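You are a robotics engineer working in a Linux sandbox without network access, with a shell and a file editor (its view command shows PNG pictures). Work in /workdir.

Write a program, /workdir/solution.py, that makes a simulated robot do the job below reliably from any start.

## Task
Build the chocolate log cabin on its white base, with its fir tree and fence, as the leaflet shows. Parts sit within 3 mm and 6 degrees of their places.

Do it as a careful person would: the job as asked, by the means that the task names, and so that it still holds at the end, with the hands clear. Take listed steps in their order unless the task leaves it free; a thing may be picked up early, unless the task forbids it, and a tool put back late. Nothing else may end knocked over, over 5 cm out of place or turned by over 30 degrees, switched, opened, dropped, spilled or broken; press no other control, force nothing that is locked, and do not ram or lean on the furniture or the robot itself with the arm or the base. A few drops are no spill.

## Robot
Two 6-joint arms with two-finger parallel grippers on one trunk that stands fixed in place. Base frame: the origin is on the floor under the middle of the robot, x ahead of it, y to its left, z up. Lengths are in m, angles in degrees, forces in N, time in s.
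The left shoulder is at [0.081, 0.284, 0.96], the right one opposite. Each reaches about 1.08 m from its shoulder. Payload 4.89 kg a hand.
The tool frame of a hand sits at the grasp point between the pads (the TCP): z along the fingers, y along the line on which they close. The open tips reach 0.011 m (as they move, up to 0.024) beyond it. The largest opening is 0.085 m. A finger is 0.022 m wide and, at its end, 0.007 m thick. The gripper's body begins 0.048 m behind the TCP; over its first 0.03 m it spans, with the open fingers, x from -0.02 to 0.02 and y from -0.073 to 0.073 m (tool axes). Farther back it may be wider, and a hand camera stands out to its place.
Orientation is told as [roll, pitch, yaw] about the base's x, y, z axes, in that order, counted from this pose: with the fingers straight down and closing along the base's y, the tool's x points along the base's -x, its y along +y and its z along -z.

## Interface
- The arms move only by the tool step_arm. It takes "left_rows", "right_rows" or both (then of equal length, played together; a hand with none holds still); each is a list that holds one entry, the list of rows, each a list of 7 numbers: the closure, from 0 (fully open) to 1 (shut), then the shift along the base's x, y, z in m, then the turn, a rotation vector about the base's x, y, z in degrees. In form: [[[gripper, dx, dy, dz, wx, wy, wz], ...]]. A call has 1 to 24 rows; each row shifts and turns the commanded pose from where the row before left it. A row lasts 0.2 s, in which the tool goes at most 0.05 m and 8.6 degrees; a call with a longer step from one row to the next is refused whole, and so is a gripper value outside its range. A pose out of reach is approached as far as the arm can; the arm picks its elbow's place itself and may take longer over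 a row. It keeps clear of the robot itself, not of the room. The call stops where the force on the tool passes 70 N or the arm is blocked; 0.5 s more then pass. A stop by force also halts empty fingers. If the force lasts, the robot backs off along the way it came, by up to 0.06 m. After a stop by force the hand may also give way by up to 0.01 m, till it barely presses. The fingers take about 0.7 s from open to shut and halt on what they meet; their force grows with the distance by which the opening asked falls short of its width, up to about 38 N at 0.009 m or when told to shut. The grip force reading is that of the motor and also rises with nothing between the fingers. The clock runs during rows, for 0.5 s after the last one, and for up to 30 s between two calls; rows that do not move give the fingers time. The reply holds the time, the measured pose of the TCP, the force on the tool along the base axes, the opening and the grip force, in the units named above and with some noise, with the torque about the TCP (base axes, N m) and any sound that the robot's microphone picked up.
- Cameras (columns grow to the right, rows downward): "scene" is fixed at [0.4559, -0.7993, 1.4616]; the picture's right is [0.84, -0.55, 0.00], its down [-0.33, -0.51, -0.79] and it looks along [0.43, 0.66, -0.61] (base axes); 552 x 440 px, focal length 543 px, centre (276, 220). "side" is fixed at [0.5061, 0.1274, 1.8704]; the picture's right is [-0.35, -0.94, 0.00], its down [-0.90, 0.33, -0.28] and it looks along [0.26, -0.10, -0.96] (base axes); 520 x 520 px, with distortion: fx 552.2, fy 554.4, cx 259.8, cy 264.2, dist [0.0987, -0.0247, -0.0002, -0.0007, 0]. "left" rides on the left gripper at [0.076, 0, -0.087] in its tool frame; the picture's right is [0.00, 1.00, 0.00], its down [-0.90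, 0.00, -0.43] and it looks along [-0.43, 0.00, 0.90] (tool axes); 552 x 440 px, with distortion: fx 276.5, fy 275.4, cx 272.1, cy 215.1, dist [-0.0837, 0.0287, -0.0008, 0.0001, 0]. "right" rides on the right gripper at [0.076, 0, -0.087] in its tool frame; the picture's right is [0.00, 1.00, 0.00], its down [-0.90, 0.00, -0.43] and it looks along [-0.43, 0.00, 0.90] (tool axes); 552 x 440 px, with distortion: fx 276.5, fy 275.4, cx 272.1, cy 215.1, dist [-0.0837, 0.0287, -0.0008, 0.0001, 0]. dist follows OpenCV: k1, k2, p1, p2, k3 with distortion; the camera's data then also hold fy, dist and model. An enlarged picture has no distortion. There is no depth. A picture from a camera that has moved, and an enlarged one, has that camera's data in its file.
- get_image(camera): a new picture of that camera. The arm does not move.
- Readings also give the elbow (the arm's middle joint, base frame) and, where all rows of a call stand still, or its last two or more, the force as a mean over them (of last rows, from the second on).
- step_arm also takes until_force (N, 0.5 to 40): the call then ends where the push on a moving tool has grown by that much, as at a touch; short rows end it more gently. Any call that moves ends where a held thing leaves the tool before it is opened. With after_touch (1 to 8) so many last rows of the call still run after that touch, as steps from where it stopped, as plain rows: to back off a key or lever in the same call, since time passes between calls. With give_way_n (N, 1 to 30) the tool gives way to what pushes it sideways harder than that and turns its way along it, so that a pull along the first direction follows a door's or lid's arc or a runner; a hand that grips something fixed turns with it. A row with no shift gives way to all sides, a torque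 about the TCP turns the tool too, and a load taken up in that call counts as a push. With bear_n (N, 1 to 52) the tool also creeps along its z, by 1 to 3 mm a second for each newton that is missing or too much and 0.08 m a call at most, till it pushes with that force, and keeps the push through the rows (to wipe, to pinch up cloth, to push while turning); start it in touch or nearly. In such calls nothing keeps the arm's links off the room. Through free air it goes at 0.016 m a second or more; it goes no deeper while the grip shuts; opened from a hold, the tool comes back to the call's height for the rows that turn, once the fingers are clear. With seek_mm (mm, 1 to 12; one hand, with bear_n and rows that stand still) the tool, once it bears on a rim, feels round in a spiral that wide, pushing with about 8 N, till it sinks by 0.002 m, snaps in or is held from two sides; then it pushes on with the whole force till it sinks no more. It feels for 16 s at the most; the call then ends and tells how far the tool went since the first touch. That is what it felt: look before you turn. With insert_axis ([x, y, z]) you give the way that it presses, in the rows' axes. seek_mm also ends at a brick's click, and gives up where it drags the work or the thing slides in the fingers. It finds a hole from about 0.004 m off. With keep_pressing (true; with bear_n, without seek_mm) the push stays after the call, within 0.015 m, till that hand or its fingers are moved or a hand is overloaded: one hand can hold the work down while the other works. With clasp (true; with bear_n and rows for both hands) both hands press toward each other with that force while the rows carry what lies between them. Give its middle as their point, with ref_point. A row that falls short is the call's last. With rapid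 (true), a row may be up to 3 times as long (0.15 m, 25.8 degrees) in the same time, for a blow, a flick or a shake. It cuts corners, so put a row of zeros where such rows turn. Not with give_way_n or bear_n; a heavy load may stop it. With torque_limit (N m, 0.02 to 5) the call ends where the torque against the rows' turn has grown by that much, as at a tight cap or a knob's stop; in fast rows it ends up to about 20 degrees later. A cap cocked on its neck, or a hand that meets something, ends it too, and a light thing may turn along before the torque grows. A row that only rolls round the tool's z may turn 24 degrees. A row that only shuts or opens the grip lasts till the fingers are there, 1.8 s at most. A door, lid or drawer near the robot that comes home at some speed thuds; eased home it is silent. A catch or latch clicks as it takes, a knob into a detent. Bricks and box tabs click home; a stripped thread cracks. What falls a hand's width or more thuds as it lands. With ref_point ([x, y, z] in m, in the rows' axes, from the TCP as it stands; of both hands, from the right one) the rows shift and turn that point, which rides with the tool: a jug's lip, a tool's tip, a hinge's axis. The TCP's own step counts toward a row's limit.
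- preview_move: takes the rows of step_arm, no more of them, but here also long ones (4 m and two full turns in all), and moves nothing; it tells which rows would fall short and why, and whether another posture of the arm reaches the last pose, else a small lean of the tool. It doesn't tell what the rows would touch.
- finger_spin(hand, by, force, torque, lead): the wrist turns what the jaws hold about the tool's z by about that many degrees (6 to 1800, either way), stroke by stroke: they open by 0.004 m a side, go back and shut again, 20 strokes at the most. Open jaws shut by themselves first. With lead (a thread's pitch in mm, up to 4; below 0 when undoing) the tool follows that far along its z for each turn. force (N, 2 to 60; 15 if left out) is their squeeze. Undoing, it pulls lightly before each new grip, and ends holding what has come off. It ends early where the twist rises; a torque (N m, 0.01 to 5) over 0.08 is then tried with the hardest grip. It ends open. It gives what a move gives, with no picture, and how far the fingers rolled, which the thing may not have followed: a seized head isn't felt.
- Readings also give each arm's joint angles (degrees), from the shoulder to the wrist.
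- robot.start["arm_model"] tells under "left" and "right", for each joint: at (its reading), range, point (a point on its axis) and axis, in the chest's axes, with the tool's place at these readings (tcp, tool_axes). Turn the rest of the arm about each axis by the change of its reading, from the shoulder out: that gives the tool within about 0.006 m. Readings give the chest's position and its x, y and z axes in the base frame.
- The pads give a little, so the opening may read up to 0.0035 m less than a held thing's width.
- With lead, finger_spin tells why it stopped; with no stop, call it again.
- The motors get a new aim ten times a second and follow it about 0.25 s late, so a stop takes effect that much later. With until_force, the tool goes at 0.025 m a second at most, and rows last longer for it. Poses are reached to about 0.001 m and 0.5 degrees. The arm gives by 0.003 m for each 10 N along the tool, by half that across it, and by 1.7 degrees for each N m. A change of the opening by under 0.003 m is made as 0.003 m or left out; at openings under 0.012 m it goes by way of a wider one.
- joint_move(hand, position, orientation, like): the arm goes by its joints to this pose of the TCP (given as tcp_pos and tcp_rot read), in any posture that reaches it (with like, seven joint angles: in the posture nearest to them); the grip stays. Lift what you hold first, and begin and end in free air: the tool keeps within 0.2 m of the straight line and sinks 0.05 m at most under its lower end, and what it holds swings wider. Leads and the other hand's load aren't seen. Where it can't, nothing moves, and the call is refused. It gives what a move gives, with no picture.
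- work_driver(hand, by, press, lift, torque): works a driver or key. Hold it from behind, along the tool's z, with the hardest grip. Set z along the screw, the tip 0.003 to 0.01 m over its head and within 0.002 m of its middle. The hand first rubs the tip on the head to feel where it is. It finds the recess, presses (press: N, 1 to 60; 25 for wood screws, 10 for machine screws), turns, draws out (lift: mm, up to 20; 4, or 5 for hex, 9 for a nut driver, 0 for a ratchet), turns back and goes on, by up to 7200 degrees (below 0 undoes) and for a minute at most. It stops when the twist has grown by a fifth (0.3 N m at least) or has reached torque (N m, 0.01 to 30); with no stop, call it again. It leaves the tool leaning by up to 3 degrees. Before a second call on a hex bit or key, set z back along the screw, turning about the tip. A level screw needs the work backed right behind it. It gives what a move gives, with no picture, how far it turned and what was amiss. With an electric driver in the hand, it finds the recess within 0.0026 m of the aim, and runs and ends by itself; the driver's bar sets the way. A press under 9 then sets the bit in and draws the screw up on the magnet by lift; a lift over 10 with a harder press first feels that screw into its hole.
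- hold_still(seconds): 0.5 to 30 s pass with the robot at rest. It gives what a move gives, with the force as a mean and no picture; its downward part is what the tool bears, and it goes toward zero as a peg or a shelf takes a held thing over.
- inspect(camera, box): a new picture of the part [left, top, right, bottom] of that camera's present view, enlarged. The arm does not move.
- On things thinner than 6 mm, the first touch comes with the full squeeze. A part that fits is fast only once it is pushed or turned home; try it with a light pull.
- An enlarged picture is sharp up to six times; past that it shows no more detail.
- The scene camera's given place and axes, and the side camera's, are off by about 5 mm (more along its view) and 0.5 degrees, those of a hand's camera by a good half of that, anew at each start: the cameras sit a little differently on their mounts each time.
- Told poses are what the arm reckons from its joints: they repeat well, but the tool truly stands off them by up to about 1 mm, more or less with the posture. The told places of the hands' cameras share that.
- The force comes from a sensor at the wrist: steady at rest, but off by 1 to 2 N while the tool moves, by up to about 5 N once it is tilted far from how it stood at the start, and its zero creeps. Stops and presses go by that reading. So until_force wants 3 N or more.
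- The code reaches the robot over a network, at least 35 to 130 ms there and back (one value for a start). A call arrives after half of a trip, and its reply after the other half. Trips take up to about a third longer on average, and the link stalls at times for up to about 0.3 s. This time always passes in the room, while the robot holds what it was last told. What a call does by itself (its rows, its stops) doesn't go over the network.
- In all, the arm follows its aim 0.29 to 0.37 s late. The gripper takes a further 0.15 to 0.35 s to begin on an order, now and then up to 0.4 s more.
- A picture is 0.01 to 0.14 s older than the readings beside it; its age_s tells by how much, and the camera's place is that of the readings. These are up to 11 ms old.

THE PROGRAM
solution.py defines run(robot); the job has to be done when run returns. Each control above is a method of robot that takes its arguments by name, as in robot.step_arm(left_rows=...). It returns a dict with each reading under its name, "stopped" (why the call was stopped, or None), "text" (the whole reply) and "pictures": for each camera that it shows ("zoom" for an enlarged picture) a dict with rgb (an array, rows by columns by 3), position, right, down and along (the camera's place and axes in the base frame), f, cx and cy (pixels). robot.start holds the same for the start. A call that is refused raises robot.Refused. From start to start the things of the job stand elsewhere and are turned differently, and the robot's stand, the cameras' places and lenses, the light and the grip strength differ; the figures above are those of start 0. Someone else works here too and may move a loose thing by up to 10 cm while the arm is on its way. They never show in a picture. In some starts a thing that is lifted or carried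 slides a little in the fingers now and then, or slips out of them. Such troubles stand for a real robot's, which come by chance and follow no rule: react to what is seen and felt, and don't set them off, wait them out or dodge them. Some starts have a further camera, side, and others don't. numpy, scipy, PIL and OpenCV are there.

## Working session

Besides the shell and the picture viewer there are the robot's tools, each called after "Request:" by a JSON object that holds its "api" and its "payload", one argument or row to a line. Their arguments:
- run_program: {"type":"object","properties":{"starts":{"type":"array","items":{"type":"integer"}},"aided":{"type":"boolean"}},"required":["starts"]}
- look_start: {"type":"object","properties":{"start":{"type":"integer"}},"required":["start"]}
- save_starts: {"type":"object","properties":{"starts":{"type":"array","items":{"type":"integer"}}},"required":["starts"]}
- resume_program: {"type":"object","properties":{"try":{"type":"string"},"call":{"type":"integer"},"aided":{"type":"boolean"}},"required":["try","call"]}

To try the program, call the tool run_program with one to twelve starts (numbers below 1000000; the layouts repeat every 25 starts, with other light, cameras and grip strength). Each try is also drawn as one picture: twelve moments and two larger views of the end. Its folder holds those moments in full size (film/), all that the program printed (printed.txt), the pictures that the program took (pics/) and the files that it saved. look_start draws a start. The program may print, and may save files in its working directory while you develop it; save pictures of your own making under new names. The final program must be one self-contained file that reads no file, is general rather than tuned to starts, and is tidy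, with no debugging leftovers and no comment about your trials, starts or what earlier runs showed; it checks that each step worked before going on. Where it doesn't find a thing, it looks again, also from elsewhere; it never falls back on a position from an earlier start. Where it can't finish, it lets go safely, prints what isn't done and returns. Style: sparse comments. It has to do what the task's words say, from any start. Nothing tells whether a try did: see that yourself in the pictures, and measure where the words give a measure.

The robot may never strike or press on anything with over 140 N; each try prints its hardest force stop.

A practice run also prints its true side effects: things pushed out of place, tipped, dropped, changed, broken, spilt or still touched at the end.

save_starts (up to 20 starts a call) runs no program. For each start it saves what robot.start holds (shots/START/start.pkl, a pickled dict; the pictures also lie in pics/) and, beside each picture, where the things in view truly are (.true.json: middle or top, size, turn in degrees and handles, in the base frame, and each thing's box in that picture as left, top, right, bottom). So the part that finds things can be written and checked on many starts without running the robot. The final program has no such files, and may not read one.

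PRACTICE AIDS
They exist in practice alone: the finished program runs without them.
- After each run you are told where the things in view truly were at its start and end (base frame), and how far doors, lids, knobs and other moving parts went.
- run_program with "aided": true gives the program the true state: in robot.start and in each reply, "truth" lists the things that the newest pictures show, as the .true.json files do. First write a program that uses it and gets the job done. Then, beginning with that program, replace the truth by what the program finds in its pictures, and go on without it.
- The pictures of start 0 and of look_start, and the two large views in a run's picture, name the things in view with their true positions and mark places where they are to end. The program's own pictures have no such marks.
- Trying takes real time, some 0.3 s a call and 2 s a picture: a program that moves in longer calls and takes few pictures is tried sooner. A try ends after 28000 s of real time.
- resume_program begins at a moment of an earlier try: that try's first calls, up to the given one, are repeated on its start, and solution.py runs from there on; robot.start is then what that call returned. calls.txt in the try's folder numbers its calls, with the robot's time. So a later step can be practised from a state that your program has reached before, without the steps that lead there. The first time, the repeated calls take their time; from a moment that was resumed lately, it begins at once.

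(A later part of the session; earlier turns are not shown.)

View /workdir/tmp/b.png

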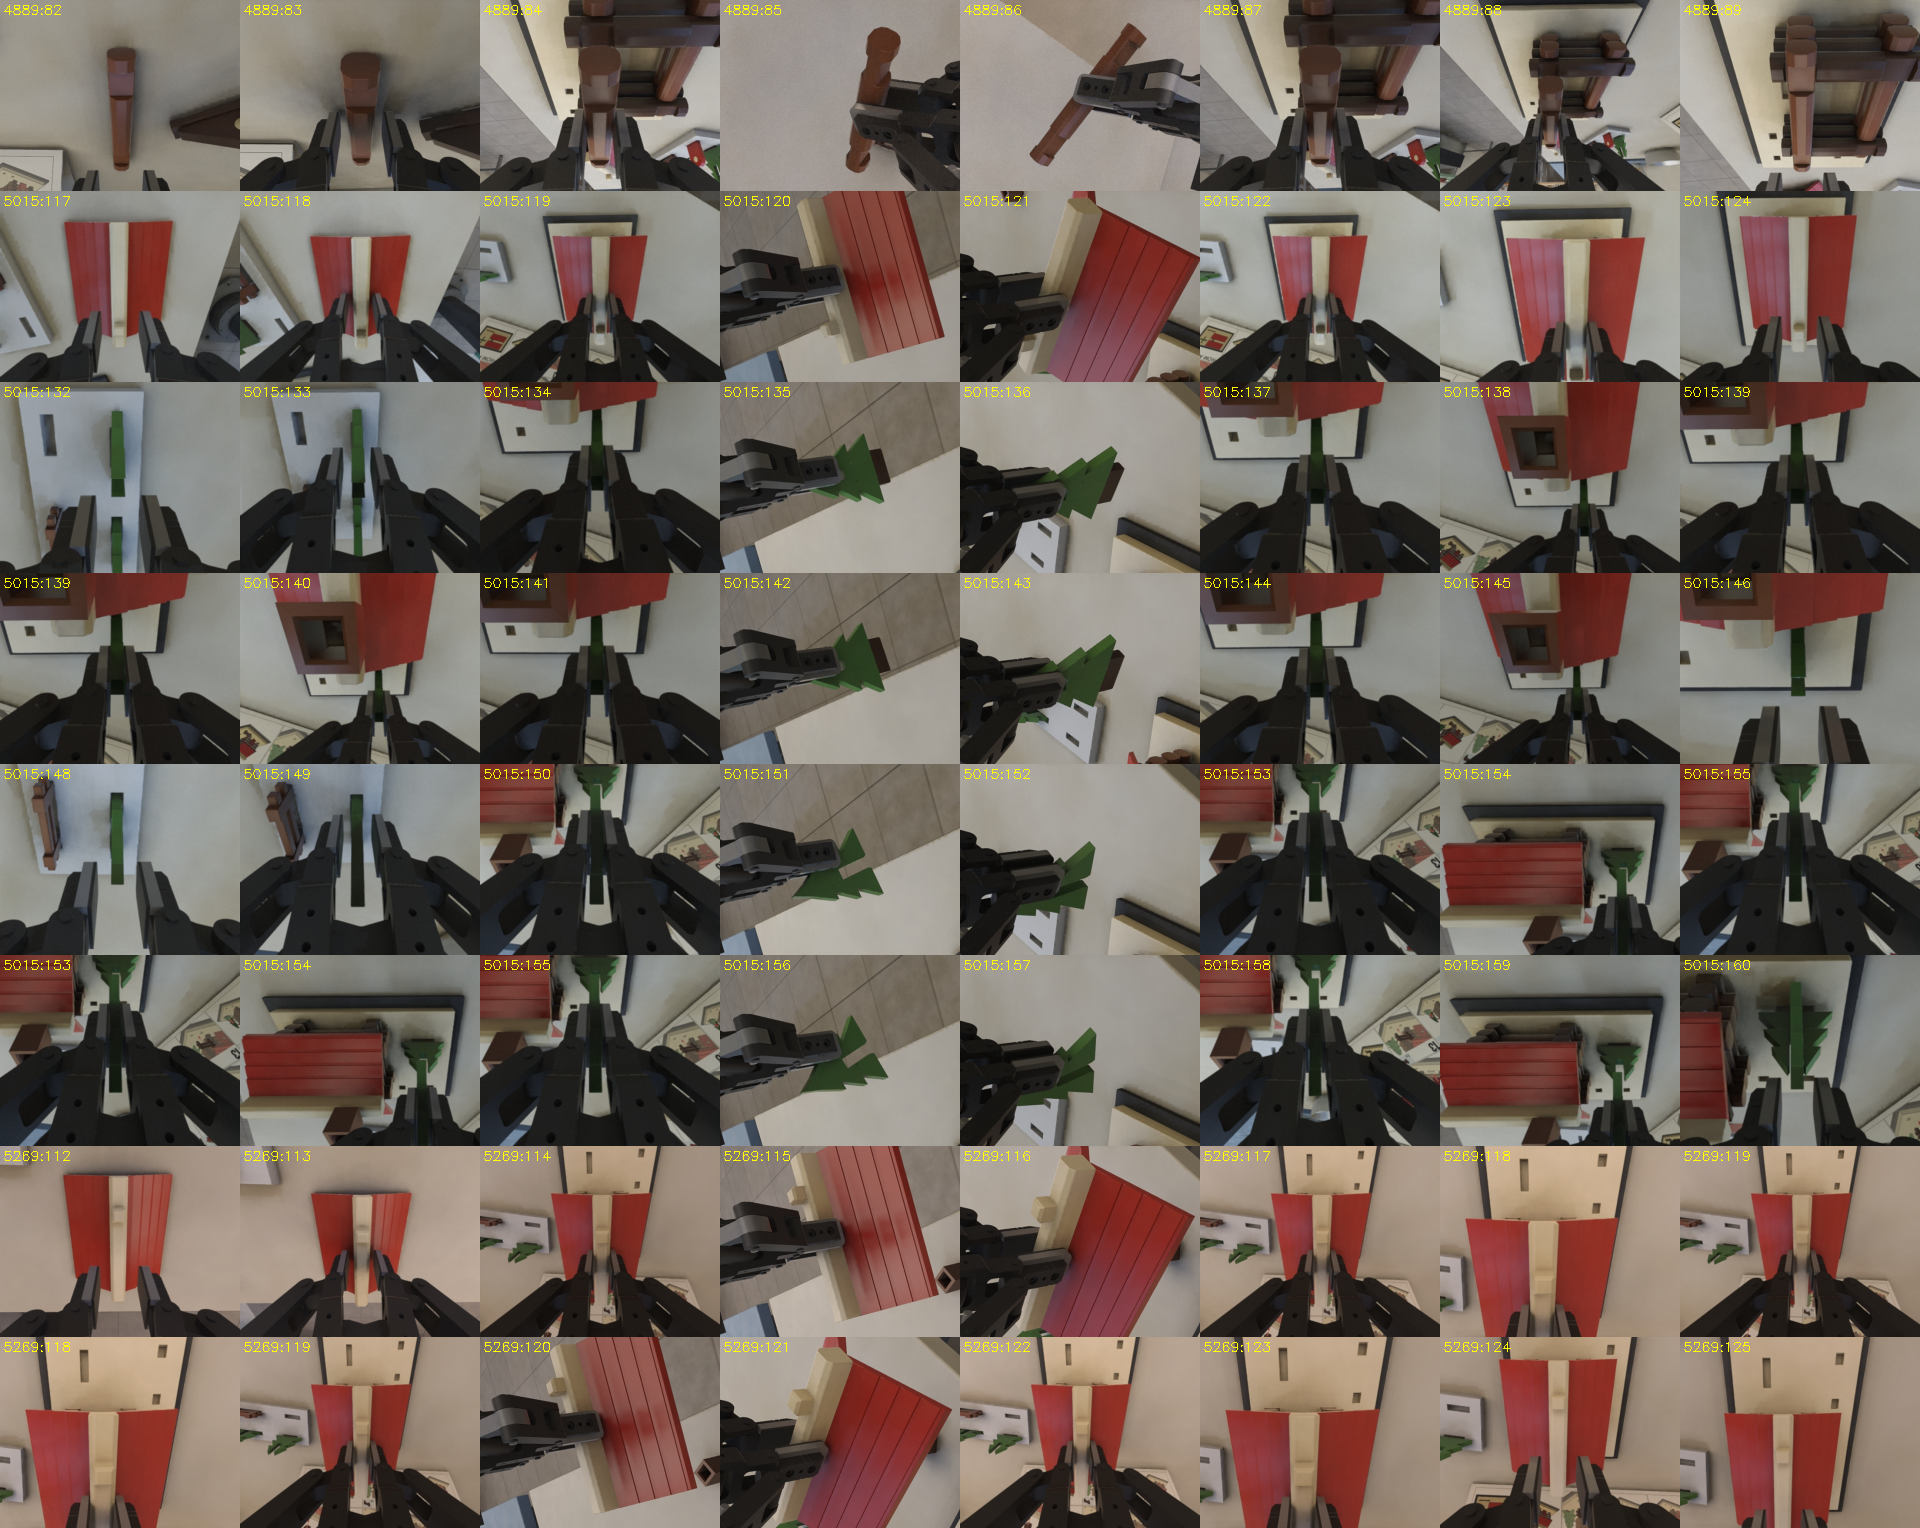

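View /workdir/tmp/a.png

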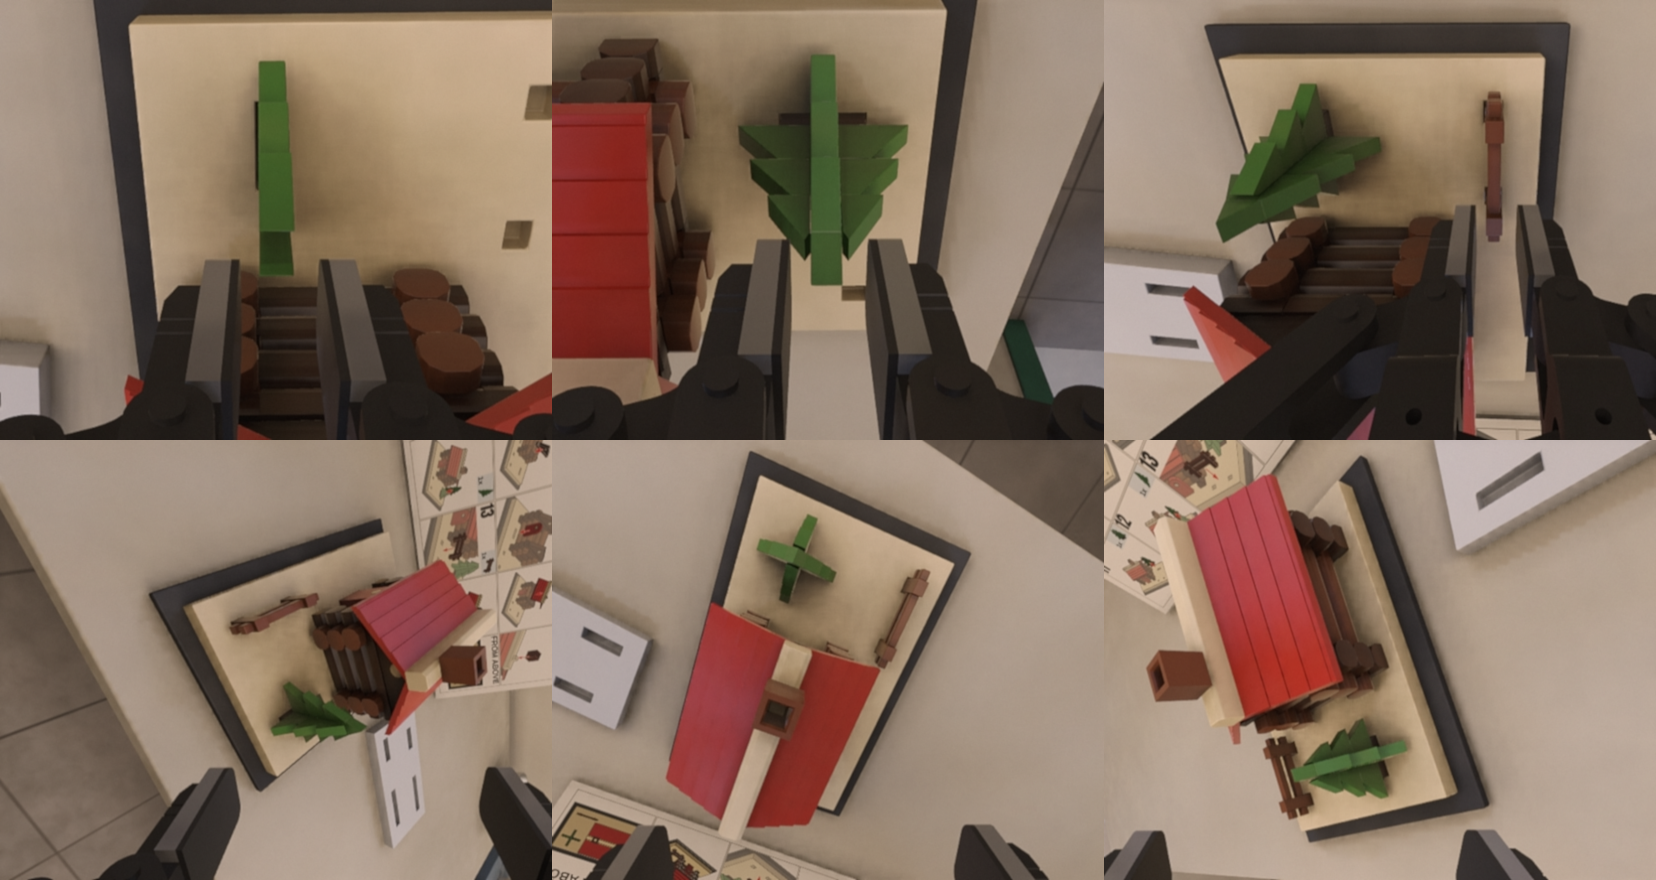

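```bash
cd /workdir && cp solution.py tmp/solution_final_034.py && cp -r src tmp/src_034 && sed -n '362,380p' runs/034_start4508/calls.txt; cat > solution.py <<'E'
def run(robot):
    print([l for l in robot.start['text'].split('\n') if any(k in l for k in ('right_tcp_pos','right_gr','heard','stop','left the','held'))], robot.start.get('stopped'))
E
```

```text
362 588.7 s step_arm
363 590.0 s step_arm
364 591.5 s step_arm
365 593.0 s step_arm
366 594.3 s step_arm
367 596.2 s step_arm
368 597.7 s step_arm
369 601.3 s step_arm
370 603.2 s step_arm
371 603.3 s inspect
372 606.0 s step_arm
373 606.1 s inspect
374 610.2 s step_arm
375 610.3 s inspect
376 614.2 s step_arm
377 614.3 s inspect
378 616.8 s step_arm
379 616.9 s inspect
380 623.1 s step_arm
```

```bash
cd /workdir && sed -n '350,364p' runs/034_start4508/calls.txt
```

```text
350 568.4 s step_arm
351 569.9 s step_arm
352 571.8 s step_arm
353 571.9 s inspect
354 571.9 s inspect
355 578.6 s step_arm
356 581.1 s step_arm
357 581.3 s inspect
358 584.8 s step_arm
359 584.8 s inspect
360 586.1 s step_arm
361 587.6 s step_arm
362 588.7 s step_arm
363 590.0 s step_arm
364 591.5 s step_arm
```

Request:
{"api": "resume_program", "payload": {
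  "try": "034_start4508",
  "call": 364
}}

```text
start 4508: the program ran to its end; ended at 592 s after 0 calls; force stops 0; side effects: cabin door is still touched; picture: runs/035_start4508/film.png
truly, at the start (base frame, m): showpiece base middle [0.871, -0.094, 0.76], turned -95.0 degrees; long chocolate log middle [0.654, 0.143, 0.749], turned -90.0 degrees; long chocolate log middle [0.667, -0.013, 0.749], turned -61.0 degrees; short chocolate log middle [0.645, 0.279, 0.749], turned -121.0 degrees; short chocolate log middle [0.716, 0.291, 0.749], turned -96.0 degrees; long chocolate log middle [0.859, 0.426, 0.749], turned 107.0 degrees; long chocolate log middle [0.837, 0.139, 0.749], turned -84.0 degrees; short chocolate log middle [0.768, 0.249, 0.749], turned -75.0 degrees; short chocolate log middle [0.977, 0.139, 0.749], turned 34.0 degrees; long chocolate log middle [0.89, 0.132, 0.749], turned -92.0 degrees; long chocolate log middle [0.734, 0.072, 0.749], turned 88.0 degrees; chocolate gable middle [0.901, 0.247, 0.763], turned 2.0 degrees; chocolate gable middle [1.029, 0.324, 0.763], turned 80.0 degrees; chocolate roof middle [0.7, -0.337, 0.772], turned -82.0 degrees; chocolate chimney middle [0.701, -0.484, 0.753], turned -7.0 degrees; chocolate door piece middle [0.885, -0.285, 0.773], turned -113.0 degrees
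truly, at the end (base frame, m): showpiece base middle [0.871, -0.094, 0.76], turned -95.0 degrees; long chocolate log middle [0.922, -0.067, 0.779], turned -95.0 degrees; long chocolate log middle [0.858, -0.06, 0.779], turned -95.0 degrees; short chocolate log middle [0.894, -0.019, 0.788], turned 175.0 degrees; short chocolate log middle [0.893, -0.019, 0.806], turned 175.0 degrees; long chocolate log middle [0.858, -0.061, 0.815], turned 85.0 degrees; long chocolate log middle [0.921, -0.067, 0.797], turned -95.0 degrees; short chocolate log middle [0.886, -0.108, 0.788], turned -5.0 degrees; short chocolate log middle [0.886, -0.109, 0.806], turned -5.0 degrees; long chocolate log middle [0.922, -0.066, 0.815], turned -95.0 degrees; long chocolate log middle [0.858, -0.061, 0.797], turned -95.0 degrees; chocolate gable middle [0.893, -0.019, 0.838], turned -5.0 degrees; chocolate gable middle [0.885, -0.108, 0.838], turned -5.0 degrees; chocolate roof middle [0.7, -0.337, 0.772], turned -82.0 degrees; chocolate chimney middle [0.701, -0.484, 0.753], turned -7.0 degrees; chocolate door piece middle [0.885, -0.285, 0.798], turned -113.0 degrees
['right_tcp_pos: [0.873, -0.2795, 0.8137]', 'right_gripper_width: 0.03', 'right_grasp_force: 20.2'] None
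```

```bash
cd /workdir && cp solution.py tmp/peek.py && cp tmp/solution_final_034.py solution.py && cmp solution.py runs/034_start4000/solution.py && echo restored
```

```text
restored
```

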